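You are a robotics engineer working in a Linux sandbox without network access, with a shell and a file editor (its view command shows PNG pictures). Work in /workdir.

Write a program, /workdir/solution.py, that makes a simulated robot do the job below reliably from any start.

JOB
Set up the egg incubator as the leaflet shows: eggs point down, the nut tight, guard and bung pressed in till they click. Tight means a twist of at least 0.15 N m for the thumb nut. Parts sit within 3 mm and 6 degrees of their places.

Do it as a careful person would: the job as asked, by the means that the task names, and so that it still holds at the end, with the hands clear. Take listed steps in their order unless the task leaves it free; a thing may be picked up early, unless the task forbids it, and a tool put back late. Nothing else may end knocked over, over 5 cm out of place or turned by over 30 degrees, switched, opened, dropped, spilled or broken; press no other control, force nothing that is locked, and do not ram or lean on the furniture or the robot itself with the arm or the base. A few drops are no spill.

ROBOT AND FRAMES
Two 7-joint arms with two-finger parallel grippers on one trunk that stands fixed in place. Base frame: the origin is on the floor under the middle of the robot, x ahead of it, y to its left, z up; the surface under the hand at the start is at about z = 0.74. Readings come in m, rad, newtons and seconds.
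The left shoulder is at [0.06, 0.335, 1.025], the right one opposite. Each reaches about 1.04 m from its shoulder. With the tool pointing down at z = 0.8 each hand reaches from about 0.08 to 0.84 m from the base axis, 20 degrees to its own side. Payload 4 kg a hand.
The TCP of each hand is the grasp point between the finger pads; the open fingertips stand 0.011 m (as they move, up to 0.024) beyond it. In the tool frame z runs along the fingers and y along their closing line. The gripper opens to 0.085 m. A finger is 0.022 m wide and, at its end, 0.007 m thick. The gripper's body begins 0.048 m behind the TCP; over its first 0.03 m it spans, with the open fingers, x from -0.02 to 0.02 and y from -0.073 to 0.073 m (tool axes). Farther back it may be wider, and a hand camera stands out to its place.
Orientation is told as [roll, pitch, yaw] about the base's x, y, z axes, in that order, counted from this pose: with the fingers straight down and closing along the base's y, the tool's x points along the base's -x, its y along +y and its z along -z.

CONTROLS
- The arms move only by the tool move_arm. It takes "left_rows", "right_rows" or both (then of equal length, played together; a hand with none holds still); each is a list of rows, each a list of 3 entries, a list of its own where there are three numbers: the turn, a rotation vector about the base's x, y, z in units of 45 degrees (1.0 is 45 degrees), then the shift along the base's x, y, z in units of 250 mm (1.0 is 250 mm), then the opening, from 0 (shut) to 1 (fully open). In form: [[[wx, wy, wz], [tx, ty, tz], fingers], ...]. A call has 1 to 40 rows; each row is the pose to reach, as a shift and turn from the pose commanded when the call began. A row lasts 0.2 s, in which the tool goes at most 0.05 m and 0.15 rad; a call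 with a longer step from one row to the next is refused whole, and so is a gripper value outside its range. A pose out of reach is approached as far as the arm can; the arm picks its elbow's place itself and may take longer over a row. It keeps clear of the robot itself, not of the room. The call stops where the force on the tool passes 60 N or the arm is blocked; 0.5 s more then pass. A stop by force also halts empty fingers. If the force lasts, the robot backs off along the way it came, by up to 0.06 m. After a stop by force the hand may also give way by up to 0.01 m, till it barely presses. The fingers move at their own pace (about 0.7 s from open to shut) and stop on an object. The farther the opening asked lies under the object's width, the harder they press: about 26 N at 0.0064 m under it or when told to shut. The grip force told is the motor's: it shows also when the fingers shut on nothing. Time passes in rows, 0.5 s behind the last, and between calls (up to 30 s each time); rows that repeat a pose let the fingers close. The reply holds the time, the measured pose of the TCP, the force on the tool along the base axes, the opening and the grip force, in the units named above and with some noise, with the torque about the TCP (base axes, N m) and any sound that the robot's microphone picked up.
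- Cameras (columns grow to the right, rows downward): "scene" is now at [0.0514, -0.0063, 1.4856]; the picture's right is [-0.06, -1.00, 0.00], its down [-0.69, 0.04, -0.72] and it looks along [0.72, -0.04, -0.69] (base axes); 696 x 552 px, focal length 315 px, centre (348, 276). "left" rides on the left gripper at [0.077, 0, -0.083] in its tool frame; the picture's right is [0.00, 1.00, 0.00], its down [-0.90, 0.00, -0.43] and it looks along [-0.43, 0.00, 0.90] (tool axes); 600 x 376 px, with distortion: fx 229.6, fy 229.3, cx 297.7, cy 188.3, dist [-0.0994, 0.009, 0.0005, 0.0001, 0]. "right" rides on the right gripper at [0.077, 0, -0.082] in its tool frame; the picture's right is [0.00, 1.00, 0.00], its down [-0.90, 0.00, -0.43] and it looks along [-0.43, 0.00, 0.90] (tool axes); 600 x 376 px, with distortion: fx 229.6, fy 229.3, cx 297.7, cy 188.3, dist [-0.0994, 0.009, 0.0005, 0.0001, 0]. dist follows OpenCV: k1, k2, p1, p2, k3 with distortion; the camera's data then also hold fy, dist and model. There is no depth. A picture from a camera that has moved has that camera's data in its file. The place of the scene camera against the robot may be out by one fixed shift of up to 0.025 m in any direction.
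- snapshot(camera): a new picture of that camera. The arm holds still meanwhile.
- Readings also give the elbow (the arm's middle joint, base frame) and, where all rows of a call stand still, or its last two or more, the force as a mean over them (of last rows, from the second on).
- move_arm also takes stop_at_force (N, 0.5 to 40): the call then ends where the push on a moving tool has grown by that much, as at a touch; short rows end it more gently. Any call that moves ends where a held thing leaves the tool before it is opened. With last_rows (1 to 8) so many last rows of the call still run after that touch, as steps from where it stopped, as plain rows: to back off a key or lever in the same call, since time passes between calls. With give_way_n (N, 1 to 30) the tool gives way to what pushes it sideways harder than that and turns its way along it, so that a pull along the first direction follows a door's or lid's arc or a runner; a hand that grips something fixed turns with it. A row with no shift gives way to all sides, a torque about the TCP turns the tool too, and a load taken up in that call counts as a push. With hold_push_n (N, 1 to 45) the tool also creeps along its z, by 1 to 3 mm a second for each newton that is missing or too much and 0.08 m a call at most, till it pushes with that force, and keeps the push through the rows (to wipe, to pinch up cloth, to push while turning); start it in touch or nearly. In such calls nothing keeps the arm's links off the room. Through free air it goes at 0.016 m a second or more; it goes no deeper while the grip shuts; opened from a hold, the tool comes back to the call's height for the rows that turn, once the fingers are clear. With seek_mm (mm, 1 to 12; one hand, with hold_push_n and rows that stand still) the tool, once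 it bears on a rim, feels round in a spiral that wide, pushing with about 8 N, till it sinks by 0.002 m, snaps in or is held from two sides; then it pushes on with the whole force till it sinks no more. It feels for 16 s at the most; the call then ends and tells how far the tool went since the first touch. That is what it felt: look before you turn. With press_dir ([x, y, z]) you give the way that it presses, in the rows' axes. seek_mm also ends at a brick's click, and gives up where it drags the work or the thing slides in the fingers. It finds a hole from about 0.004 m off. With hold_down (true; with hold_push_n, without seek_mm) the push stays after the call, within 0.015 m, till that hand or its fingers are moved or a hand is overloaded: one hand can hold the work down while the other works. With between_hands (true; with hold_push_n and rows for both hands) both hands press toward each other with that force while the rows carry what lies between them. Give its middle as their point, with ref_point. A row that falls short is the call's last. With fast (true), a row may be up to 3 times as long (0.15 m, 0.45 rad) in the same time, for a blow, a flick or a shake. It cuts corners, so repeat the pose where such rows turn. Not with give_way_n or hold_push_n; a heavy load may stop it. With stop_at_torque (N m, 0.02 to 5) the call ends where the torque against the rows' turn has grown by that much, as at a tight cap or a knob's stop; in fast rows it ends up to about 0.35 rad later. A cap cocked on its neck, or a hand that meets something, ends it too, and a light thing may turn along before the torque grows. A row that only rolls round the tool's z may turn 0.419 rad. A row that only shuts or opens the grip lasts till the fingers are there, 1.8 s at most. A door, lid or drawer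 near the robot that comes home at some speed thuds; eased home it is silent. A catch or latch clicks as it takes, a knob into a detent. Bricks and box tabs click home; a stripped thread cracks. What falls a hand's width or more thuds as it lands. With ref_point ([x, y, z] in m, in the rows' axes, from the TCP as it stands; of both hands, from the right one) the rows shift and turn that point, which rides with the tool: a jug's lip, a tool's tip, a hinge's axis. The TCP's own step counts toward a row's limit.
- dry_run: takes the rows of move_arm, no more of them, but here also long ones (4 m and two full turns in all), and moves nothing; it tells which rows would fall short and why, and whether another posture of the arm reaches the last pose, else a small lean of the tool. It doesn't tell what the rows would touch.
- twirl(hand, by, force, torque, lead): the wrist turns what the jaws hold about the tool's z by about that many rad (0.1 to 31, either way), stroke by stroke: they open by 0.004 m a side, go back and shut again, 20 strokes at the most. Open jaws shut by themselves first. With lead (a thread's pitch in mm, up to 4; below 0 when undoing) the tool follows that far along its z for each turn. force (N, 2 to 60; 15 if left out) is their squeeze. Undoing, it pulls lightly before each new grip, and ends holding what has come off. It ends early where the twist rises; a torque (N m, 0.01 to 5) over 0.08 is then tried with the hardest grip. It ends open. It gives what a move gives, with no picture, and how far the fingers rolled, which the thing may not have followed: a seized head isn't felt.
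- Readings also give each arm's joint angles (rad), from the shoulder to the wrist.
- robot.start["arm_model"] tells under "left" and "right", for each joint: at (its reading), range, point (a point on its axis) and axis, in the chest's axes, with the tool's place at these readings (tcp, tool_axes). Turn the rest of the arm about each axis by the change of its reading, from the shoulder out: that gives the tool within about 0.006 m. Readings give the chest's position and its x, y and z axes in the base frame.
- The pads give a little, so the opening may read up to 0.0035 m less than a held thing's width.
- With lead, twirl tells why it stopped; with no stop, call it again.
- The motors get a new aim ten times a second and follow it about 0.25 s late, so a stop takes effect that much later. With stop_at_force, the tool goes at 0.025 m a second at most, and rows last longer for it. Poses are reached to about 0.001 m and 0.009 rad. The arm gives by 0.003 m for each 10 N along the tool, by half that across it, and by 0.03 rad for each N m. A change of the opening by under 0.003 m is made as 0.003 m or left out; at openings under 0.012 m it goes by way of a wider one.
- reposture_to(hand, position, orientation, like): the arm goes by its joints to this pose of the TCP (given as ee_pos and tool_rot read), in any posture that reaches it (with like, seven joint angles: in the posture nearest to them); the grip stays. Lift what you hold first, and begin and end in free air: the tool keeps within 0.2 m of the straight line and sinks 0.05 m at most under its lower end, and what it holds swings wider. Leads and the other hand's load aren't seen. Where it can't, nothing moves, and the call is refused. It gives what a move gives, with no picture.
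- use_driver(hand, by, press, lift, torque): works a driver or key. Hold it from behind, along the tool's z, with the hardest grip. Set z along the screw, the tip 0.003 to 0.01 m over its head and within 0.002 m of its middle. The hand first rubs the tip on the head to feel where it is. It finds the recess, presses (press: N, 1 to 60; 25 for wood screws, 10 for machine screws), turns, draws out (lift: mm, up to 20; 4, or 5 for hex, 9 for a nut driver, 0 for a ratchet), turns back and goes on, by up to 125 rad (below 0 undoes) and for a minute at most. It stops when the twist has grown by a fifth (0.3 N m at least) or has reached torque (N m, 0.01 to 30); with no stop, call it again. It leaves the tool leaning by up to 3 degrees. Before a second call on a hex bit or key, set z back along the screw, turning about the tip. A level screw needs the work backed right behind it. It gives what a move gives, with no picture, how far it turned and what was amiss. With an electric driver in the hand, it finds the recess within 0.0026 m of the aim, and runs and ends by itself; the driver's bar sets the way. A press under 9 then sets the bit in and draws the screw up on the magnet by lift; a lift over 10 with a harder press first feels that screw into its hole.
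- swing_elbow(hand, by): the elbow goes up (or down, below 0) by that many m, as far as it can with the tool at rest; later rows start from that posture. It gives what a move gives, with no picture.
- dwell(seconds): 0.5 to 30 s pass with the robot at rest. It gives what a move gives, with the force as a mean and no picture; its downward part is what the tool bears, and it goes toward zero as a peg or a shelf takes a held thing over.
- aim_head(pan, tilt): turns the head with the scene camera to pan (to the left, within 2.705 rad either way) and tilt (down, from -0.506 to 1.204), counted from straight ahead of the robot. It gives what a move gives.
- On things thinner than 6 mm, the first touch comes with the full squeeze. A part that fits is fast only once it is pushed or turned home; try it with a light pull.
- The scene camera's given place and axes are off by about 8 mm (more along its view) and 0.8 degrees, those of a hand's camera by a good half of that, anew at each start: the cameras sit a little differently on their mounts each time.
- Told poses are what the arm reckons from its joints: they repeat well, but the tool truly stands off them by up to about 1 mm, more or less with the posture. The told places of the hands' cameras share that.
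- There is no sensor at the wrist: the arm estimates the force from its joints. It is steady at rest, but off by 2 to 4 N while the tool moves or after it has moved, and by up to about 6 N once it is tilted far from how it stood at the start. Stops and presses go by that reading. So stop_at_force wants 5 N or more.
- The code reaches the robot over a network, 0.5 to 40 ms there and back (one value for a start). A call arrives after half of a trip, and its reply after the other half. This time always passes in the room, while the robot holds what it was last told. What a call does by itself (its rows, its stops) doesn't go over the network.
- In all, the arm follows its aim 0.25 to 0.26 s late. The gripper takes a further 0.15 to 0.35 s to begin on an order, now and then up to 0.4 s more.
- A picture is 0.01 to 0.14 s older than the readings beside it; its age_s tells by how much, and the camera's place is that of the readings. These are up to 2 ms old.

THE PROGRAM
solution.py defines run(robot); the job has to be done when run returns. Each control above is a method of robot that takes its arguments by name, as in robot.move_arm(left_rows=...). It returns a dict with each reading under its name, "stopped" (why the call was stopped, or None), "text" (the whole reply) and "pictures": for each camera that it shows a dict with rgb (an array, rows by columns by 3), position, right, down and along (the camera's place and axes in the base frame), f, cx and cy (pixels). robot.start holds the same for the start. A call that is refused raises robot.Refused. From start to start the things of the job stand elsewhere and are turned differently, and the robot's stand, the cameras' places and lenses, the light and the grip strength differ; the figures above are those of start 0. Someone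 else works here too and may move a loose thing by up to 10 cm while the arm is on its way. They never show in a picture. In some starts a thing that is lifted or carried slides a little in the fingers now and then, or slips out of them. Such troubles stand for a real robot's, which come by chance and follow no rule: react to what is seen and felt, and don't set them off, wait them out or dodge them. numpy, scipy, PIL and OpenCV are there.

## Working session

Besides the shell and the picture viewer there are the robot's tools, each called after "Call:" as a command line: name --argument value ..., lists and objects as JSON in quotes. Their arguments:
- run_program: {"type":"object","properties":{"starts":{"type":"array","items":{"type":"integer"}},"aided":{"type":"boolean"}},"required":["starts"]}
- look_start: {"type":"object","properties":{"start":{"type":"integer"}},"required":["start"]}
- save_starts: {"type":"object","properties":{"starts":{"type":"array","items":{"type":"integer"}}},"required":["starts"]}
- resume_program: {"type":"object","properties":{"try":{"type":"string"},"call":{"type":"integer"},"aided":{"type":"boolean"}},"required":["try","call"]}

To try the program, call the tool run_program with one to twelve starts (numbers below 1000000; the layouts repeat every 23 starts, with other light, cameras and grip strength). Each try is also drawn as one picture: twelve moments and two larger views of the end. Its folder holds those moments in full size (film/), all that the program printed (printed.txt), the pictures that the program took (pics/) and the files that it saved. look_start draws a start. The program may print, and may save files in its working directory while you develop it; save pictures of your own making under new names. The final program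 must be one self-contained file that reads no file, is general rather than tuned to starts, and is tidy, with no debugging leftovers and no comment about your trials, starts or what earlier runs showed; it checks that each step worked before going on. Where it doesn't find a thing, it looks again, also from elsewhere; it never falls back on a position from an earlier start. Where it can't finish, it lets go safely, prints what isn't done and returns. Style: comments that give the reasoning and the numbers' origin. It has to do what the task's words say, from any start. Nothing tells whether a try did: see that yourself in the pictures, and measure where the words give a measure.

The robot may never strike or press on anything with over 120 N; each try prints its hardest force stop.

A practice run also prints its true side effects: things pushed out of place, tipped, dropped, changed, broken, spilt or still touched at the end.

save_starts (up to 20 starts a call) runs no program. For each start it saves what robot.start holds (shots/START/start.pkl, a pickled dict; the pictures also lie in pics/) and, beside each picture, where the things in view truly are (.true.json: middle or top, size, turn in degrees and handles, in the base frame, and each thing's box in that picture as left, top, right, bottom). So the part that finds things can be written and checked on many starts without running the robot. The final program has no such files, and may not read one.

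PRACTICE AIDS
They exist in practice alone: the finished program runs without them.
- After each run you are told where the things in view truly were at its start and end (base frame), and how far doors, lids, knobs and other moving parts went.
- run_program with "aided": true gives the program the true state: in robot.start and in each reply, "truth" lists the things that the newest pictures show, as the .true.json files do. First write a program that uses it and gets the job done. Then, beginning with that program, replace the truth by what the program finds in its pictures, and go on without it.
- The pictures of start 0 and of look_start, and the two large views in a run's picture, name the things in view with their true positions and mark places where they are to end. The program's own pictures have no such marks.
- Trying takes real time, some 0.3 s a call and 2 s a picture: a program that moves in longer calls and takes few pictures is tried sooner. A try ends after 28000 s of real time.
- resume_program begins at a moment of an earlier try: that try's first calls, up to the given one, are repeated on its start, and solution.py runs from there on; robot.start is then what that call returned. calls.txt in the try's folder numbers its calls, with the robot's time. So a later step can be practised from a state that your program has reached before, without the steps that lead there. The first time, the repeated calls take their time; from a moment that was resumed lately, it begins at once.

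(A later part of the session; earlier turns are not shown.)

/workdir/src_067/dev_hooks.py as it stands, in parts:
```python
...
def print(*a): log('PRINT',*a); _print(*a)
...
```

Call:
run_program --starts '[5013,5014,5015,5016,5017,5018]'

```text
start 5013: the program ran to its end; ended at 779 s after 357 calls; force stops 0; side effects: none; picture: runs/070_start5013/film.png
truly, at the start (base frame, m): incubator base middle [0.579, -0.129, 0.772], turned -91.0 degrees; water pot middle [0.499, 0.138, 0.758], turned -10.0 degrees; egg plate middle [0.445, -0.474, 0.757], turned 158.0 degrees; hatching egg middle [0.777, -0.136, 0.768], turned -124.0 degrees; hatching egg middle [0.708, -0.58, 0.768], turned 105.0 degrees; hatching egg middle [0.766, -0.29, 0.768], turned -137.0 degrees; hatching egg middle [0.436, -0.278, 0.768], turned -15.0 degrees; hatching egg middle [0.77, -0.583, 0.768], turned 0.0 degrees; hatching egg middle [0.772, -0.216, 0.768], turned -110.0 degrees; incubator cover middle [0.726, 0.235, 0.784], turned -14.0 degrees; thermometer middle [0.604, -0.659, 0.755], turned 48.0 degrees; pot guard middle [0.625, 0.083, 0.752], turned 164.0 degrees; thumb nut middle [0.421, -0.145, 0.751], turned 131.0 degrees; filler bung middle [0.733, -0.074, 0.75], turned 78.0 degrees; egg stand middle [0.71, -0.425, 0.755], turned -90.0 degrees; thermometer block middle [0.64, -0.575, 0.755], turned -90.0 degrees
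truly, at the end (base frame, m): incubator base middle [0.58, -0.129, 0.772], turned -90.0 degrees; water pot middle [0.58, -0.029, 0.78], turned -146.0 degrees; egg plate middle [0.58, -0.16, 0.799], turned -90.0 degrees; hatching egg middle [0.548, -0.221, 0.798], turned -94.0 degrees; hatching egg middle [0.612, -0.16, 0.798], turned 119.0 degrees; hatching egg middle [0.549, -0.097, 0.798], turned -92.0 degrees; hatching egg middle [0.548, -0.159, 0.798], turned -16.0 degrees; hatching egg middle [0.613, -0.098, 0.798], turned 120.0 degrees; hatching egg middle [0.612, -0.222, 0.798], turned 160.0 degrees; incubator cover middle [0.58, -0.13, 0.826], turned -90.0 degrees; thermometer middle [0.579, -0.225, 0.839], turned -135.0 degrees; pot guard middle [0.58, -0.029, 0.804], turned -76.0 degrees; thumb nut middle [0.579, -0.19, 0.799], turned -176.0 degrees; filler bung middle [0.58, -0.03, 0.854], turned -163.0 degrees; thermometer block middle [0.64, -0.575, 0.755], turned -90.0 degrees; cage block middle [0.52, 0.875, 0.755], turned -90.0 degrees
The incubator is set up.

start 5014: the program ran to its end; ended at 851 s after 379 calls; force stops 0; side effects: none; picture: runs/070_start5014/film.png
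truly, at the start (base frame, m): incubator base middle [0.599, 0.043, 0.772], turned -93.0 degrees; water pot middle [0.422, -0.021, 0.758], turned 25.0 degrees; egg plate middle [0.542, -0.242, 0.757], turned -89.0 degrees; hatching egg middle [0.701, -0.398, 0.768], turned -89.0 degrees; hatching egg middle [0.821, -0.303, 0.768], turned 86.0 degrees; hatching egg middle [0.801, -0.389, 0.768], turned 161.0 degrees; hatching egg middle [0.74, -0.462, 0.768], turned -101.0 degrees; hatching egg middle [0.438, -0.183, 0.768], turned -172.0 degrees; hatching egg middle [0.571, -0.445, 0.768], turned 156.0 degrees; incubator cover middle [0.698, 0.398, 0.784], turned 168.0 degrees; thermometer middle [0.517, -0.535, 0.755], turned -11.0 degrees; pot guard middle [0.448, -0.101, 0.752], turned 0.0 degrees; thumb nut middle [0.74, -0.105, 0.751], turned -82.0 degrees; filler bung middle [0.666, 0.259, 0.75], turned -178.0 degrees; egg stand middle [0.71, -0.275, 0.755], turned -90.0 degrees; thermometer block middle [0.64, -0.425, 0.755], turned -90.0 degrees
truly, at the end (base frame, m): incubator base middle [0.599, 0.043, 0.772], turned -93.0 degrees; water pot middle [0.605, 0.143, 0.78], turned 67.0 degrees; egg plate middle [0.598, 0.014, 0.799], turned -92.0 degrees; hatching egg middle [0.632, 0.074, 0.798], turned 122.0 degrees; hatching egg middle [0.563, -0.047, 0.798], turned 10.0 degrees; hatching egg middle [0.627, -0.05, 0.798], turned 104.0 degrees; hatching egg middle [0.568, 0.077, 0.798], turned 15.0 degrees; hatching egg middle [0.63, 0.012, 0.798], turned -85.0 degrees; hatching egg middle [0.566, 0.015, 0.798], turned 138.0 degrees; incubator cover middle [0.598, 0.043, 0.826], turned -93.0 degrees; thermometer middle [0.593, -0.052, 0.839], turned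 -152.0 degrees; pot guard middle [0.605, 0.143, 0.804], turned 27.0 degrees; thumb nut middle [0.596, -0.018, 0.799], turned 18.0 degrees; filler bung middle [0.603, 0.143, 0.854], turned 14.0 degrees; thermometer block middle [0.64, -0.425, 0.755], turned -90.0 degrees
Setback: the egg is not where it was.
Setback: the egg is not where it was.
The incubator is set up.

start 5015: the program ran to its end; ended at 742 s after 348 calls; force stops 0; side effects: none; picture: runs/070_start5015/film.png
truly, at the start (base frame, m): incubator base middle [0.512, 0.098, 0.772], turned -3.0 degrees; water pot middle [0.339, 0.226, 0.758], turned -90.0 degrees; egg plate middle [0.392, -0.297, 0.757], turned -21.0 degrees; hatching egg middle [0.771, 0.066, 0.768], turned -138.0 degrees; hatching egg middle [0.709, -0.365, 0.768], turned 75.0 degrees; hatching egg middle [0.71, -0.082, 0.768], turned 156.0 degrees; hatching egg middle [0.792, -0.353, 0.768], turned 29.0 degrees; hatching egg middle [0.53, -0.036, 0.768], turned 109.0 degrees; hatching egg middle [0.479, -0.111, 0.768], turned 14.0 degrees; incubator cover middle [0.626, 0.46, 0.784], turned -34.0 degrees; thermometer middle [0.6, -0.056, 0.755], turned 127.0 degrees; pot guard middle [0.63, 0.251, 0.752], turned 136.0 degrees; thumb nut middle [0.7, 0.172, 0.751], turned -146.0 degrees; filler bung middle [0.47, 0.226, 0.75], turned 153.0 degrees; egg stand middle [0.71, -0.225, 0.755], turned -90.0 degrees; thermometer block middle [0.64, -0.375, 0.755], turned -90.0 degrees
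truly, at the end (base frame, m): incubator base middle [0.512, 0.098, 0.772], turned -3.0 degrees; water pot middle [0.413, 0.103, 0.78], turned -78.0 degrees; egg plate middle [0.542, 0.097, 0.799], turned -3.0 degrees; hatching egg middle [0.482, 0.131, 0.798], turned -154.0 degrees; hatching egg middle [0.479, 0.067, 0.798], turned 27.0 degrees; hatching egg middle [0.603, 0.062, 0.798], turned 63.0 degrees; hatching egg middle [0.605, 0.126, 0.798], turned 87.0 degrees; hatching egg middle [0.541, 0.065, 0.798], turned 91.0 degrees; hatching egg middle [0.543, 0.129, 0.798], turned 87.0 degrees; incubator cover middle [0.513, 0.099, 0.826], turned -3.0 degrees; thermometer middle [0.607, 0.095, 0.839], turned -3.0 degrees; pot guard middle [0.413, 0.103, 0.804], turned -107.0 degrees; thumb nut middle [0.573, 0.095, 0.799], turned 114.0 degrees; filler bung middle [0.413, 0.103, 0.854], turned 75.0 degrees; thermometer block middle [0.64, -0.375, 0.755], turned -90.0 degrees
The incubator is set up.

start 5016: the program ran to its end; ended at 834 s after 379 calls; force stops 0; side effects: none; picture: runs/070_start5016/film.png
truly, at the start (base frame, m): incubator base middle [0.499, -0.158, 0.772], turned -171.0 degrees; water pot middle [0.509, 0.068, 0.758], turned -112.0 degrees; egg plate middle [0.523, -0.35, 0.757], turned 177.0 degrees; hatching egg middle [0.72, -0.26, 0.768], turned -16.0 degrees; hatching egg middle [0.729, -0.575, 0.768], turned -152.0 degrees; hatching egg middle [0.747, -0.496, 0.768], turned -148.0 degrees; hatching egg middle [0.761, -0.149, 0.768], turned -37.0 degrees; hatching egg middle [0.681, -0.378, 0.78], turned -90.0 degrees; hatching egg middle [0.563, -0.538, 0.768], turned 126.0 degrees; incubator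 cover middle [0.787, 0.241, 0.784], turned -173.0 degrees; thermometer middle [0.844, -0.388, 0.755], turned 95.0 degrees; pot guard middle [0.693, 0.0, 0.752], turned -1.0 degrees; thumb nut middle [0.549, 0.138, 0.751], turned 21.0 degrees; filler bung middle [0.728, 0.062, 0.75], turned 171.0 degrees; egg stand middle [0.713, -0.378, 0.755], turned -90.0 degrees; thermometer block middle [0.64, -0.525, 0.755], turned -90.0 degrees
truly, at the end (base frame, m): incubator base middle [0.499, -0.158, 0.772], turned -171.0 degrees; water pot middle [0.597, -0.142, 0.78], turned -42.0 degrees; egg plate middle [0.47, -0.163, 0.799], turned -170.0 degrees; hatching egg middle [0.475, -0.195, 0.798], turned -171.0 degrees; hatching egg middle [0.525, -0.121, 0.798], turned -142.0 degrees; hatching egg middle [0.536, -0.184, 0.798], turned 101.0 degrees; hatching egg middle [0.403, -0.142, 0.798], turned -87.0 degrees; hatching egg middle [0.414, -0.205, 0.798], turned 54.0 degrees; hatching egg middle [0.464, -0.132, 0.798], turned -120.0 degrees; incubator cover middle [0.499, -0.158, 0.826], turned -171.0 degrees; thermometer middle [0.405, -0.173, 0.839], turned -140.0 degrees; pot guard middle [0.597, -0.142, 0.804], turned -97.0 degrees; thumb nut middle [0.438, -0.168, 0.799], turned 45.0 degrees; filler bung middle [0.598, -0.142, 0.854], turned 134.0 degrees; thermometer block middle [0.64, -0.525, 0.755], turned -90.0 degrees; cage block middle [0.52, 0.925, 0.755], turned -90.0 degrees
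The incubator is set up.

start 5017: the program ran to its end; ended at 805 s after 364 calls; force stops 0; side effects: none; picture: runs/070_start5017/film.png
truly, at the start (base frame, m): incubator base middle [0.541, -0.104, 0.772], turned 3.0 degrees; water pot middle [0.698, 0.128, 0.758], turned 96.0 degrees; egg plate middle [0.525, -0.375, 0.757], turned -81.0 degrees; hatching egg middle [0.773, -0.325, 0.78], turned -93.0 degrees; hatching egg middle [0.829, -0.228, 0.768], turned -157.0 degrees; hatching egg middle [0.814, -0.464, 0.768], turned 164.0 degrees; hatching egg middle [0.788, -0.538, 0.768], turned 74.0 degrees; hatching egg middle [0.591, -0.537, 0.768], turned 175.0 degrees; hatching egg middle [0.757, -0.235, 0.768], turned 48.0 degrees; incubator cover middle [0.722, 0.295, 0.784], turned -155.0 degrees; thermometer middle [0.633, -0.607, 0.755], turned 22.0 degrees; pot guard middle [0.471, 0.05, 0.752], turned 36.0 degrees; thumb nut middle [0.556, 0.07, 0.751], turned 116.0 degrees; filler bung middle [0.699, 0.037, 0.75], turned -134.0 degrees; egg stand middle [0.737, -0.385, 0.755], turned -93.0 degrees; thermometer block middle [0.69, -0.525, 0.755], turned -90.0 degrees
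truly, at the end (base frame, m): incubator base middle [0.541, -0.103, 0.772], turned 3.0 degrees; water pot middle [0.441, -0.108, 0.78], turned 9.0 degrees; egg plate middle [0.571, -0.102, 0.799], turned 3.0 degrees; hatching egg middle [0.508, -0.073, 0.798], turned -90.0 degrees; hatching egg middle [0.631, -0.066, 0.798], turned -124.0 degrees; hatching egg middle [0.511, -0.137, 0.798], turned -162.0 degrees; hatching egg middle [0.635, -0.13, 0.798], turned 48.0 degrees; hatching egg middle [0.573, -0.134, 0.798], turned 13.0 degrees; hatching egg middle [0.57, -0.07, 0.798], turned 5.0 degrees; incubator cover middle [0.54, -0.103, 0.826], turned 3.0 degrees; thermometer middle [0.635, -0.099, 0.839], turned -26.0 degrees; pot guard middle [0.441, -0.108, 0.804], turned 84.0 degrees; thumb nut middle [0.602, -0.1, 0.799], turned -92.0 degrees; filler bung middle [0.44, -0.109, 0.854], turned 168.0 degrees; thermometer block middle [0.69, -0.525, 0.755], turned -90.0 degrees; queen cage middle [0.57, 0.925, 0.772], turned -90.0 degrees
The incubator is set up.

start 5018: the program ran to its end; ended at 744 s after 337 calls; force stops 0; side effects: none; picture: runs/070_start5018/film.png
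truly, at the start (base frame, m): incubator base middle [0.585, -0.054, 0.772], turned -91.0 degrees; water pot middle [0.418, 0.023, 0.758], turned -34.0 degrees; egg plate middle [0.561, -0.329, 0.757], turned -86.0 degrees; hatching egg middle [0.809, -0.315, 0.768], turned 69.0 degrees; hatching egg middle [0.439, -0.203, 0.768], turned -23.0 degrees; hatching egg middle [0.743, -0.119, 0.768], turned -31.0 degrees; hatching egg middle [0.67, -0.544, 0.768], turned -38.0 degrees; hatching egg middle [0.545, -0.483, 0.768], turned 66.0 degrees; hatching egg middle [0.793, -0.466, 0.768], turned 22.0 degrees; incubator cover middle [0.519, 0.331, 0.784], turned 102.0 degrees; thermometer middle [0.505, -0.564, 0.755], turned 100.0 degrees; pot guard middle [0.379, -0.063, 0.752], turned -51.0 degrees; thumb nut middle [0.454, -0.08, 0.751], turned -174.0 degrees; filler bung middle [0.761, 0.109, 0.75], turned 172.0 degrees; thermometer block middle [0.64, -0.475, 0.755], turned -90.0 degrees; egg stand middle [0.71, -0.325, 0.755], turned -90.0 degrees
truly, at the end (base frame, m): incubator base middle [0.585, -0.054, 0.772], turned -91.0 degrees; water pot middle [0.587, 0.047, 0.78], turned 85.0 degrees; egg plate middle [0.585, -0.083, 0.799], turned -90.0 degrees; hatching egg middle [0.617, -0.022, 0.798], turned 159.0 degrees; hatching egg middle [0.553, -0.021, 0.798], turned 37.0 degrees; hatching egg middle [0.617, -0.146, 0.798], turned -106.0 degrees; hatching egg middle [0.617, -0.084, 0.798], turned 65.0 degrees; hatching egg middle [0.553, -0.083, 0.798], turned 171.0 degrees; hatching egg middle [0.553, -0.145, 0.798], turned 97.0 degrees; incubator cover middle [0.584, -0.055, 0.826], turned -91.0 degrees; thermometer middle [0.583, -0.15, 0.839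], turned -165.0 degrees; pot guard middle [0.587, 0.047, 0.804], turned 85.0 degrees; thumb nut middle [0.584, -0.115, 0.799], turned 108.0 degrees; filler bung middle [0.585, 0.045, 0.854], turned 81.0 degrees; thermometer block middle [0.64, -0.475, 0.755], turned -90.0 degrees; cage block middle [0.52, 0.975, 0.755], turned -90.0 degrees
The incubator is set up.
```

Call:
run_program --starts '[5019,5020,5021,5022,5023,5024]'

```text
start 5019: the program ran to its end; ended at 798 s after 366 calls; force stops 0; side effects: none; picture: runs/071_start5019/film.png
truly, at the start (base frame, m): incubator base middle [0.585, 0.05, 0.772], turned -90.0 degrees; water pot middle [0.397, 0.227, 0.758], turned 77.0 degrees; egg plate middle [0.419, -0.299, 0.757], turned -82.0 degrees; hatching egg middle [0.789, -0.335, 0.768], turned -101.0 degrees; hatching egg middle [0.745, -0.232, 0.78], turned -91.0 degrees; hatching egg middle [0.632, -0.273, 0.768], turned -76.0 degrees; hatching egg middle [0.731, -0.059, 0.768], turned 45.0 degrees; hatching egg middle [0.436, -0.108, 0.768], turned -145.0 degrees; hatching egg middle [0.63, -0.135, 0.768], turned 159.0 degrees; incubator cover middle [0.565, 0.45, 0.784], turned 34.0 degrees; thermometer middle [0.828, -0.264, 0.755], turned -77.0 degrees; pot guard middle [0.61, 0.259, 0.752], turned -176.0 degrees; thumb nut middle [0.459, 0.128, 0.751], turned -121.0 degrees; filler bung middle [0.773, 0.169, 0.75], turned -161.0 degrees; egg stand middle [0.713, -0.232, 0.755], turned -91.0 degrees; thermometer block middle [0.64, -0.375, 0.755], turned -90.0 degrees
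truly, at the end (base frame, m): incubator base middle [0.585, 0.05, 0.772], turned -90.0 degrees; water pot middle [0.586, 0.15, 0.78], turned 30.0 degrees; egg plate middle [0.585, 0.02, 0.799], turned -90.0 degrees; hatching egg middle [0.554, -0.042, 0.798], turned -41.0 degrees; hatching egg middle [0.617, 0.082, 0.798], turned 29.0 degrees; hatching egg middle [0.617, 0.02, 0.798], turned -60.0 degrees; hatching egg middle [0.553, 0.082, 0.798], turned 120.0 degrees; hatching egg middle [0.553, 0.02, 0.798], turned -130.0 degrees; hatching egg middle [0.618, -0.042, 0.798], turned 144.0 degrees; incubator cover middle [0.585, 0.05, 0.826], turned -90.0 degrees; thermometer middle [0.584, -0.045, 0.839], turned -135.0 degrees; pot guard middle [0.586, 0.15, 0.804], turned -176.0 degrees; thumb nut middle [0.585, -0.011, 0.799], turned -110.0 degrees; filler bung middle [0.585, 0.15, 0.854], turned 109.0 degrees; thermometer block middle [0.64, -0.375, 0.755], turned -90.0 degrees
Setback: the pot slipped out of the fingers.
The incubator is set up.

start 5020: the program ran to its end; ended at 745 s after 339 calls; force stops 0; side effects: none; picture: runs/071_start5020/film.png
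truly, at the start (base frame, m): incubator base middle [0.54, 0.008, 0.772], turned -89.0 degrees; water pot middle [0.354, 0.115, 0.758], turned 156.0 degrees; egg plate middle [0.387, -0.279, 0.757], turned 171.0 degrees; hatching egg middle [0.752, 0.021, 0.768], turned 51.0 degrees; hatching egg middle [0.546, -0.443, 0.768], turned 19.0 degrees; hatching egg middle [0.641, -0.486, 0.768], turned 94.0 degrees; hatching egg middle [0.727, -0.152, 0.768], turned 85.0 degrees; hatching egg middle [0.82, -0.351, 0.768], turned 131.0 degrees; hatching egg middle [0.731, -0.056, 0.768], turned 123.0 degrees; incubator cover middle [0.532, 0.401, 0.784], turned -57.0 degrees; thermometer middle [0.599, -0.292, 0.755], turned -168.0 degrees; pot guard middle [0.683, 0.15, 0.752], turned -101.0 degrees; thumb nut middle [0.669, 0.212, 0.751], turned 170.0 degrees; filler bung middle [0.726, 0.247, 0.75], turned -42.0 degrees; egg stand middle [0.71, -0.275, 0.755], turned -90.0 degrees; thermometer block middle [0.64, -0.425, 0.755], turned -90.0 degrees
truly, at the end (base frame, m): incubator base middle [0.54, 0.008, 0.772], turned -89.0 degrees; water pot middle [0.539, 0.108, 0.78], turned 98.0 degrees; egg plate middle [0.541, -0.021, 0.799], turned -89.0 degrees; hatching egg middle [0.572, 0.041, 0.798], turned -38.0 degrees; hatching egg middle [0.509, -0.022, 0.798], turned 124.0 degrees; hatching egg middle [0.573, -0.021, 0.798], turned -160.0 degrees; hatching egg middle [0.508, 0.04, 0.798], turned 85.0 degrees; hatching egg middle [0.51, -0.084, 0.798], turned 178.0 degrees; hatching egg middle [0.574, -0.083, 0.798], turned 34.0 degrees; incubator cover middle [0.539, 0.008, 0.826], turned -89.0 degrees; thermometer middle [0.541, -0.086, 0.839], turned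 -147.0 degrees; pot guard middle [0.539, 0.108, 0.804], turned -144.0 degrees; thumb nut middle [0.541, -0.053, 0.799], turned -130.0 degrees; filler bung middle [0.537, 0.108, 0.854], turned -71.0 degrees; thermometer block middle [0.64, -0.425, 0.755], turned -90.0 degrees
The incubator is set up.

start 5021: the program ran to its end; ended at 759 s after 337 calls; force stops 0; side effects: none; picture: runs/071_start5021/film.png
truly, at the start (base frame, m): incubator base middle [0.585, -0.1, 0.772], turned -90.0 degrees; water pot middle [0.42, 0.15, 0.758], turned 19.0 degrees; egg plate middle [0.403, -0.117, 0.757], turned 93.0 degrees; hatching egg middle [0.822, -0.396, 0.768], turned 30.0 degrees; hatching egg middle [0.761, -0.202, 0.768], turned 42.0 degrees; hatching egg middle [0.553, -0.419, 0.768], turned -143.0 degrees; hatching egg middle [0.767, -0.034, 0.768], turned 31.0 degrees; hatching egg middle [0.757, -0.482, 0.768], turned 31.0 degrees; hatching egg middle [0.563, -0.286, 0.768], turned -49.0 degrees; incubator cover middle [0.634, 0.345, 0.784], turned -11.0 degrees; thermometer middle [0.509, -0.529, 0.755], turned -170.0 degrees; pot guard middle [0.662, 0.148, 0.752], turned -122.0 degrees; thumb nut middle [0.578, 0.078, 0.751], turned -109.0 degrees; filler bung middle [0.735, -0.104, 0.75], turned 9.0 degrees; egg stand middle [0.697, -0.362, 0.755], turned -95.0 degrees; thermometer block middle [0.64, -0.525, 0.755], turned -90.0 degrees
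truly, at the end (base frame, m): incubator base middle [0.585, -0.1, 0.772], turned -90.0 degrees; water pot middle [0.585, 0.0, 0.78], turned -116.0 degrees; egg plate middle [0.586, -0.13, 0.799], turned -90.0 degrees; hatching egg middle [0.554, -0.192, 0.798], turned 75.0 degrees; hatching egg middle [0.554, -0.068, 0.798], turned 117.0 degrees; hatching egg middle [0.554, -0.13, 0.798], turned -113.0 degrees; hatching egg middle [0.618, -0.068, 0.798], turned 90.0 degrees; hatching egg middle [0.618, -0.192, 0.798], turned 16.0 degrees; hatching egg middle [0.618, -0.13, 0.798], turned 57.0 degrees; incubator cover middle [0.585, -0.099, 0.826], turned -90.0 degrees; thermometer middle [0.585, -0.194, 0.839], turned 2.0 degrees; pot guard middle [0.585, 0.0, 0.804], turned -107.0 degrees; thumb nut middle [0.585, -0.161, 0.799], turned -159.0 degrees; filler bung middle [0.585, 0.001, 0.854], turned 130.0 degrees; thermometer block middle [0.64, -0.525, 0.755], turned -90.0 degrees; cage block middle [0.52, 0.925, 0.755], turned -90.0 degrees
The incubator is set up.

start 5022: the program ran to its end; ended at 914 s after 418 calls; force stops 0; side effects: none; picture: runs/071_start5022/film.png
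truly, at the start (base frame, m): incubator base middle [0.478, -0.119, 0.772], turned -178.0 degrees; water pot middle [0.705, -0.029, 0.758], turned 35.0 degrees; egg plate middle [0.397, -0.396, 0.757], turned 132.0 degrees; hatching egg middle [0.711, -0.638, 0.76], turned 152.0 degrees; hatching egg middle [0.718, -0.133, 0.768], turned -50.0 degrees; hatching egg middle [0.645, -0.645, 0.768], turned 152.0 degrees; hatching egg middle [0.765, -0.568, 0.759], turned -147.0 degrees; hatching egg middle [0.676, -0.261, 0.768], turned 64.0 degrees; hatching egg middle [0.826, -0.48, 0.768], turned -70.0 degrees; incubator cover middle [0.655, 0.259, 0.784], turned -35.0 degrees; thermometer middle [0.601, -0.283, 0.755], turned 35.0 degrees; pot guard middle [0.742, 0.043, 0.752], turned 90.0 degrees; thumb nut middle [0.575, 0.029, 0.751], turned -116.0 degrees; filler bung middle [0.783, -0.267, 0.75], turned 39.0 degrees; egg stand middle [0.71, -0.425, 0.755], turned -90.0 degrees; thermometer block middle [0.64, -0.575, 0.755], turned -90.0 degrees
truly, at the end (base frame, m): incubator base middle [0.478, -0.12, 0.772], turned -177.0 degrees; water pot middle [0.577, -0.115, 0.78], turned -23.0 degrees; egg plate middle [0.448, -0.12, 0.799], turned -178.0 degrees; hatching egg middle [0.446, -0.088, 0.798], turned -178.0 degrees; hatching egg middle [0.387, -0.155, 0.798], turned -62.0 degrees; hatching egg middle [0.385, -0.091, 0.798], turned -132.0 degrees; hatching egg middle [0.449, -0.152, 0.798], turned 93.0 degrees; hatching egg middle [0.508, -0.086, 0.798], turned 156.0 degrees; hatching egg middle [0.511, -0.15, 0.798], turned 49.0 degrees; incubator cover middle [0.477, -0.12, 0.826], turned -178.0 degrees; thermometer middle [0.382, -0.123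, 0.839], turned -146.0 degrees; pot guard middle [0.577, -0.115, 0.804], turned 48.0 degrees; thumb nut middle [0.417, -0.122, 0.799], turned 122.0 degrees; filler bung middle [0.577, -0.116, 0.854], turned 147.0 degrees; thermometer block middle [0.64, -0.575, 0.755], turned -90.0 degrees; cage block middle [0.52, 0.875, 0.755], turned -90.0 degrees
Setback: the cover slipped out of the fingers.
The incubator is set up.

start 5023: the program ran to its end; ended at 907 s after 396 calls; force stops 0; side effects: none; picture: runs/071_start5023/film.png
truly, at the start (base frame, m): incubator base middle [0.675, -0.109, 0.772], turned -169.0 degrees; water pot middle [0.456, 0.01, 0.758], turned 73.0 degrees; egg plate middle [0.508, -0.365, 0.757], turned 14.0 degrees; hatching egg middle [0.668, -0.309, 0.768], turned -168.0 degrees; hatching egg middle [0.792, -0.375, 0.78], turned -90.0 degrees; hatching egg middle [0.767, -0.509, 0.768], turned 100.0 degrees; hatching egg middle [0.81, -0.228, 0.759], turned 3.0 degrees; hatching egg middle [0.665, -0.593, 0.768], turned -74.0 degrees; hatching egg middle [0.761, -0.587, 0.768], turned 109.0 degrees; incubator cover middle [0.705, 0.257, 0.784], turned 173.0 degrees; thermometer middle [0.609, -0.519, 0.755], turned -117.0 degrees; pot guard middle [0.377, -0.02, 0.752], turned 112.0 degrees; thumb nut middle [0.593, 0.031, 0.751], turned -131.0 degrees; filler bung middle [0.533, 0.086, 0.75], turned 93.0 degrees
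truly, at the end (base frame, m): incubator base middle [0.675, -0.109, 0.772], turned -169.0 degrees; water pot middle [0.773, -0.09, 0.78], turned -21.0 degrees; egg plate middle [0.646, -0.114, 0.799], turned -169.0 degrees; hatching egg middle [0.701, -0.071, 0.798], turned -139.0 degrees; hatching egg middle [0.713, -0.134, 0.798], turned -118.0 degrees; hatching egg middle [0.579, -0.094, 0.798], turned 127.0 degrees; hatching egg middle [0.652, -0.146, 0.798], turned 130.0 degrees; hatching egg middle [0.64, -0.083, 0.798], turned 131.0 degrees; hatching egg middle [0.591, -0.157, 0.798], turned -163.0 degrees; incubator cover middle [0.674, -0.109, 0.826], turned -169.0 degrees; thermometer middle [0.581, -0.127, 0.839], turned -139.0 degrees; pot guard middle [0.773, -0.09, 0.804], turned 4.0 degrees; thumb nut middle [0.615, -0.121, 0.799], turned -48.0 degrees; filler bung middle [0.773, -0.09, 0.854], turned -17.0 degrees; thermometer block middle [0.69, -0.525, 0.755], turned -90.0 degrees
Setback: the egg slipped out of the fingers.
The incubator is set up.

start 5024: the program ran to its end; ended at 858 s after 404 calls; force stops 0; side effects: none; picture: runs/071_start5024/film.png
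truly, at the start (base frame, m): incubator base middle [0.509, -0.101, 0.772], turned 168.0 degrees; water pot middle [0.474, 0.064, 0.758], turned -134.0 degrees; egg plate middle [0.473, -0.562, 0.757], turned -99.0 degrees; hatching egg middle [0.549, -0.269, 0.768], turned -65.0 degrees; hatching egg middle [0.661, -0.299, 0.768], turned 29.0 degrees; hatching egg middle [0.45, -0.379, 0.768], turned -153.0 degrees; hatching egg middle [0.772, -0.328, 0.768], turned -151.0 degrees; hatching egg middle [0.746, -0.191, 0.768], turned -87.0 degrees; hatching egg middle [0.548, -0.356, 0.768], turned -14.0 degrees; incubator cover middle [0.591, 0.29, 0.784], turned 51.0 degrees; thermometer middle [0.874, -0.557, 0.755], turned -149.0 degrees; pot guard middle [0.59, 0.064, 0.752], turned -113.0 degrees; thumb nut middle [0.703, 0.017, 0.751], turned -132.0 degrees; filler bung middle [0.681, 0.105, 0.75], turned -170.0 degrees; egg stand middle [0.733, -0.442, 0.755], turned -90.0 degrees
truly, at the end (base frame, m): incubator base middle [0.509, -0.102, 0.772], turned 168.0 degrees; water pot middle [0.607, -0.122, 0.78], turned 138.0 degrees; egg plate middle [0.479, -0.096, 0.799], turned 168.0 degrees; hatching egg middle [0.473, -0.127, 0.798], turned 116.0 degrees; hatching egg middle [0.486, -0.064, 0.798], turned -162.0 degrees; hatching egg middle [0.425, -0.051, 0.798], turned 135.0 degrees; hatching egg middle [0.533, -0.14, 0.798], turned -88.0 degrees; hatching egg middle [0.412, -0.114, 0.798], turned 169.0 degrees; hatching egg middle [0.547, -0.077, 0.798], turned 78.0 degrees; incubator cover middle [0.508, -0.101, 0.826], turned 168.0 degrees; thermometer middle [0.415, -0.08, 0.839], turned -130.0 degrees; pot guard middle [0.607, -0.122, 0.804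], turned -79.0 degrees; thumb nut middle [0.449, -0.089, 0.799], turned -73.0 degrees; filler bung middle [0.606, -0.122, 0.854], turned 90.0 degrees; thermometer block middle [0.64, -0.575, 0.755], turned -90.0 degrees; cage block middle [0.52, 0.875, 0.755], turned -90.0 degrees
Setback: the thermometer is not between the fingers.
The incubator is set up.
```

```bash
cd /workdir && cat > dev/final_check.py <<'E'
import numpy as np
# start: base x y yaw | pot | plate x y yaw | 6 eggs | cover x y yaw | thermometer | guard | nut | bung   (mm, deg; true end state)
T='''5015 512 98 -3 413 103 542 97 -3 482 131 479 67 603 62 605 126 541 65 543 129 513 99 -3 607 95 413 103 573 95 413 103
5016 499 -158 -171 597 -142 470 -163 -170 475 -195 525 -121 536 -184 403 -142 414 -205 464 -132 499 -158 -171 405 -173 597 -142 438 -168 598 -142
5017 541 -103 3 441 -108 571 -102 3 508 -73 631 -66 511 -137 635 -130 573 -134 570 -70 540 -103 3 635 -99 441 -108 602 -100 440 -109
5018 585 -54 -91 587 47 585 -83 -90 617 -22 553 -21 617 -146 617 -84 553 -83 553 -145 584 -55 -91 583 -150 587 47 584 -115 585 45
5019 585 50 -90 586 150 585 20 -90 554 -42 617 82 617 20 553 82 553 20 618 -42 585 50 -90 584 -45 586 150 585 -11 585 150
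5020 540 8 -89 539 108 541 -21 -89 572 41 509 -22 573 -21 508 40 510 -84 574 -83 539 8 -89 541 -86 539 108 541 -53 537 108
5021 585 -100 -90 585 0 586 -130 -90 554 -192 554 -68 554 -130 618 -68 618 -192 618 -130 585 -99 -90 585 -194 585 0 585 -161 585 1
5022 478 -120 -177 577 -115 448 -120 -178 446 -88 387 -155 385 -91 449 -152 508 -86 511 -150 477 -120 -178 382 -123 577 -115 417 -122 577 -116
5023 675 -109 -169 773 -90 646 -114 -169 701 -71 713 -134 579 -94 652 -146 640 -83 591 -157 674 -109 -169 581 -127 773 -90 615 -121 773 -90
5024 509 -102 168 607 -122 479 -96 168 473 -127 486 -64 425 -51 533 -140 412 -114 547 -77 508 -101 168 415 -80 607 -122 449 -89 606 -122'''
def off(f,loc,p):
    a=np.radians(f[2]); return np.linalg.norm(np.array(f[:2])+np.array([[np.cos(a),-np.sin(a)],[np.sin(a),np.cos(a)]])@loc-p)
H=[(x,y) for x in(-62,0,62) for y in(-32,32)]
for l in T.split('\n'):
    v=np.array(l.split(),float); b,pot,pl,eg,cv,th,gu,nu,bu=v[1:4],v[4:6],v[6:9],v[9:21].reshape(6,2),v[21:24],v[24:26],v[26:28],v[28:30],v[30:32]
    holes={min(range(6),key=lambda k:off(pl,H[k],e)) for e in eg}
    d=dict(pot=off(b,(-100,0),pot),guard=np.linalg.norm(gu-pot),plate=off(b,(30,0),pl[:2]),nut=off(b,(61,0),nu),egg=max(min(off(pl,h,e) for h in H) for e in eg),cover=off(b,(0,0),cv[:2]),bung=off(cv,(-100,0),bu),therm=off(cv,(95,0),th))
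    print(int(v[0]),'holes',len(holes),' '.join(f'{k} {x:.1f}' for k,x in d.items()),'yaw',max(abs(pl[2]-b[2]),abs(cv[2]-b[2])))
E
python3 dev/final_check.py; for r in runs/07[01]_start50*; do echo -n "$(basename $r): twirl $(grep -c twirl $r/calls.txt) | "; tr '\n' ' ' < $r/printed.txt; echo; done; cmp solution.py runs/071_start5024/solution.py && echo same; grep -h "^Setback" runs/06[78]_start50*/printed.txt runs/07[01]_start50*/printed.txt | sort | uniq -c; grep -l "slipped" runs/06[78]_start50*/printed.txt runs/07[01]_start50*/printed.txt
```

```text
5015 holes 6 pot 0.9 guard 0.0 plate 0.6 nut 0.2 egg 1.4 cover 1.4 bung 1.2 therm 1.3 yaw 0.0
5016 holes 6 pot 0.8 guard 0.0 plate 0.7 nut 0.9 egg 0.7 cover 0.0 bung 0.4 therm 0.2 yaw 1.0
5017 holes 6 pot 0.3 guard 0.0 plate 0.6 nut 0.2 egg 0.8 cover 1.0 bung 0.8 therm 1.0 yaw 0.0
5018 holes 6 pot 1.0 guard 0.0 plate 1.1 nut 0.1 egg 1.0 cover 1.4 bung 0.7 therm 0.7 yaw 1.0
5019 holes 6 pot 1.0 guard 0.0 plate 0.0 nut 0.0 egg 1.0 cover 0.0 bung 0.0 therm 1.0 yaw 0.0
5020 holes 6 pot 0.7 guard 0.0 plate 1.1 nut 0.1 egg 0.6 cover 1.0 bung 0.3 therm 1.0 yaw 0.0
5021 holes 6 pot 0.0 guard 0.0 plate 1.0 nut 0.0 egg 0.0 cover 1.0 bung 0.0 therm 0.0 yaw 0.0
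5022 holes 6 pot 0.9 guard 0.0 plate 1.6 nut 1.2 egg 0.9 cover 1.0 bung 0.5 therm 0.3 yaw 1.0
5023 holes 6 pot 0.2 guard 0.0 plate 0.9 nut 0.4 egg 0.6 cover 1.0 bung 0.8 therm 0.3 yaw 0.0
5024 holes 6 pot 0.8 guard 0.0 plate 0.7 nut 0.5 egg 0.9 cover 1.4 bung 0.3 therm 1.3 yaw 0.0
070_start5013: twirl 4 | The incubator is set up. 
070_start5014: twirl 4 | Setback: the egg is not where it was. Setback: the egg is not where it was. The incubator is set up. 
070_start5015: twirl 4 | The incubator is set up. 
070_start5016: twirl 4 | The incubator is set up. 
070_start5017: twirl 4 | The incubator is set up. 
070_start5018: twirl 4 | The incubator is set up. 
071_start5019: twirl 4 | Setback: the pot slipped out of the fingers. The incubator is set up. 
071_start5020: twirl 4 | The incubator is set up. 
071_start5021: twirl 4 | The incubator is set up. 
071_start5022: twirl 4 | Setback: the cover slipped out of the fingers. The incubator is set up. 
071_start5023: twirl 4 | Setback: the egg slipped out of the fingers. The incubator is set up. 
071_start5024: twirl 4 | Setback: the thermometer is not between the fingers. The incubator is set up. 
same
      1 Setback: the cover slipped out of the fingers.
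      4 Setback: the egg is not where it was.
      1 Setback: the egg slipped out of the fingers.
      1 Setback: the nut is not between the fingers.
      1 Setback: the pot slipped out of the fingers.
      2 Setback: the thermometer is not between the fingers.
      2 Setback: the thermometer slipped out of the fingers.
      1 Setback: there is no free way for the right hand.
runs/068_start5009/printed.txt
runs/068_start5011/printed.txt
runs/071_start5019/printed.txt
runs/071_start5022/printed.txt
runs/071_start5023/printed.txt
```

View /workdir/runs/071_start5022/film.png

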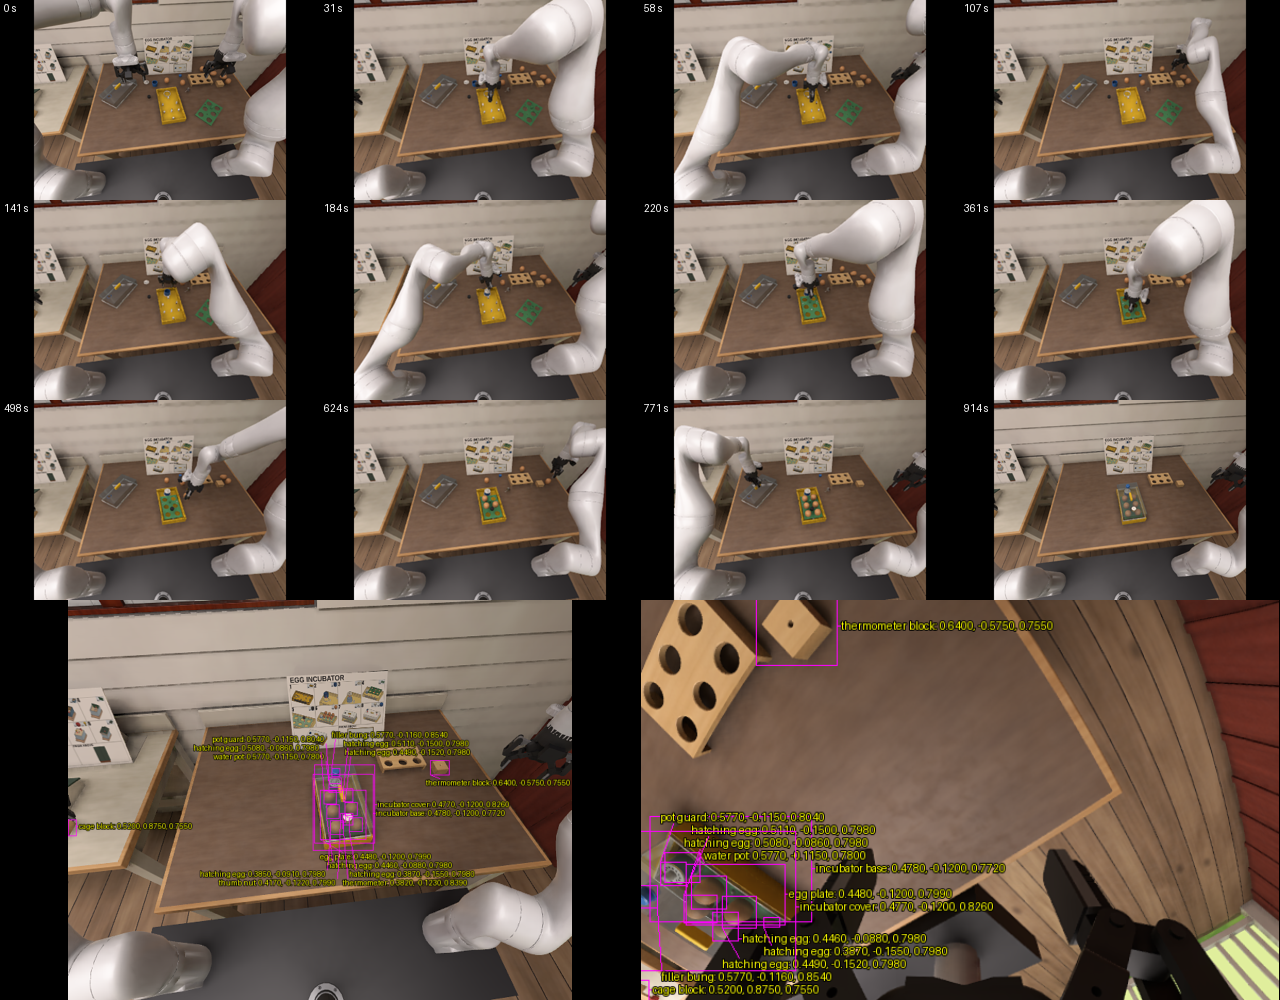

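```bash
cd /workdir && head -20 solution.py; echo ...; grep -n -i -E "\b(trial|try [0-9]|start [0-9]|earlier run|debug|truth|todo|pickle)\b|open\(|np\.(load|save)|imread|imwrite" solution.py; grep -n "print(" solution.py; awk 'length>120' solution.py | wc -l; python3 -m pyflakes solution.py 2>&1 | head; cmp solution.py solution_067.py && echo "identical to the tried file"
```

```text
"""Sets up the egg incubator in the order of its leaflet.

Pot, guard, egg plate, thumb nut, six eggs, cover, bung and thermometer are each found by colour, measured by
fitting their outline to the hand cameras' pictures, carried by whichever hand can do it, and checked in place.
"""
import contextlib
import functools
import itertools

import cv2
import numpy as np
from scipy.ndimage import gaussian_filter1d
from scipy.spatial.transform import Rotation

MM = 1e-3
DEG = np.pi / 180
TABLE = 0.74
UP = np.array([0.0, 0.0, 1.0])


...
1796:                print(f'Setback: {new}.')
1902:                print(f'Could not tidy up: {trouble}.')
1923:            print(f'Stopped: {trouble}. Not done: {", ".join(name for name, _ in steps[k:])}.')
1926:        print('The incubator is set up.')
0
python3.13: No module named pyflakes
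identical to the tried file
```

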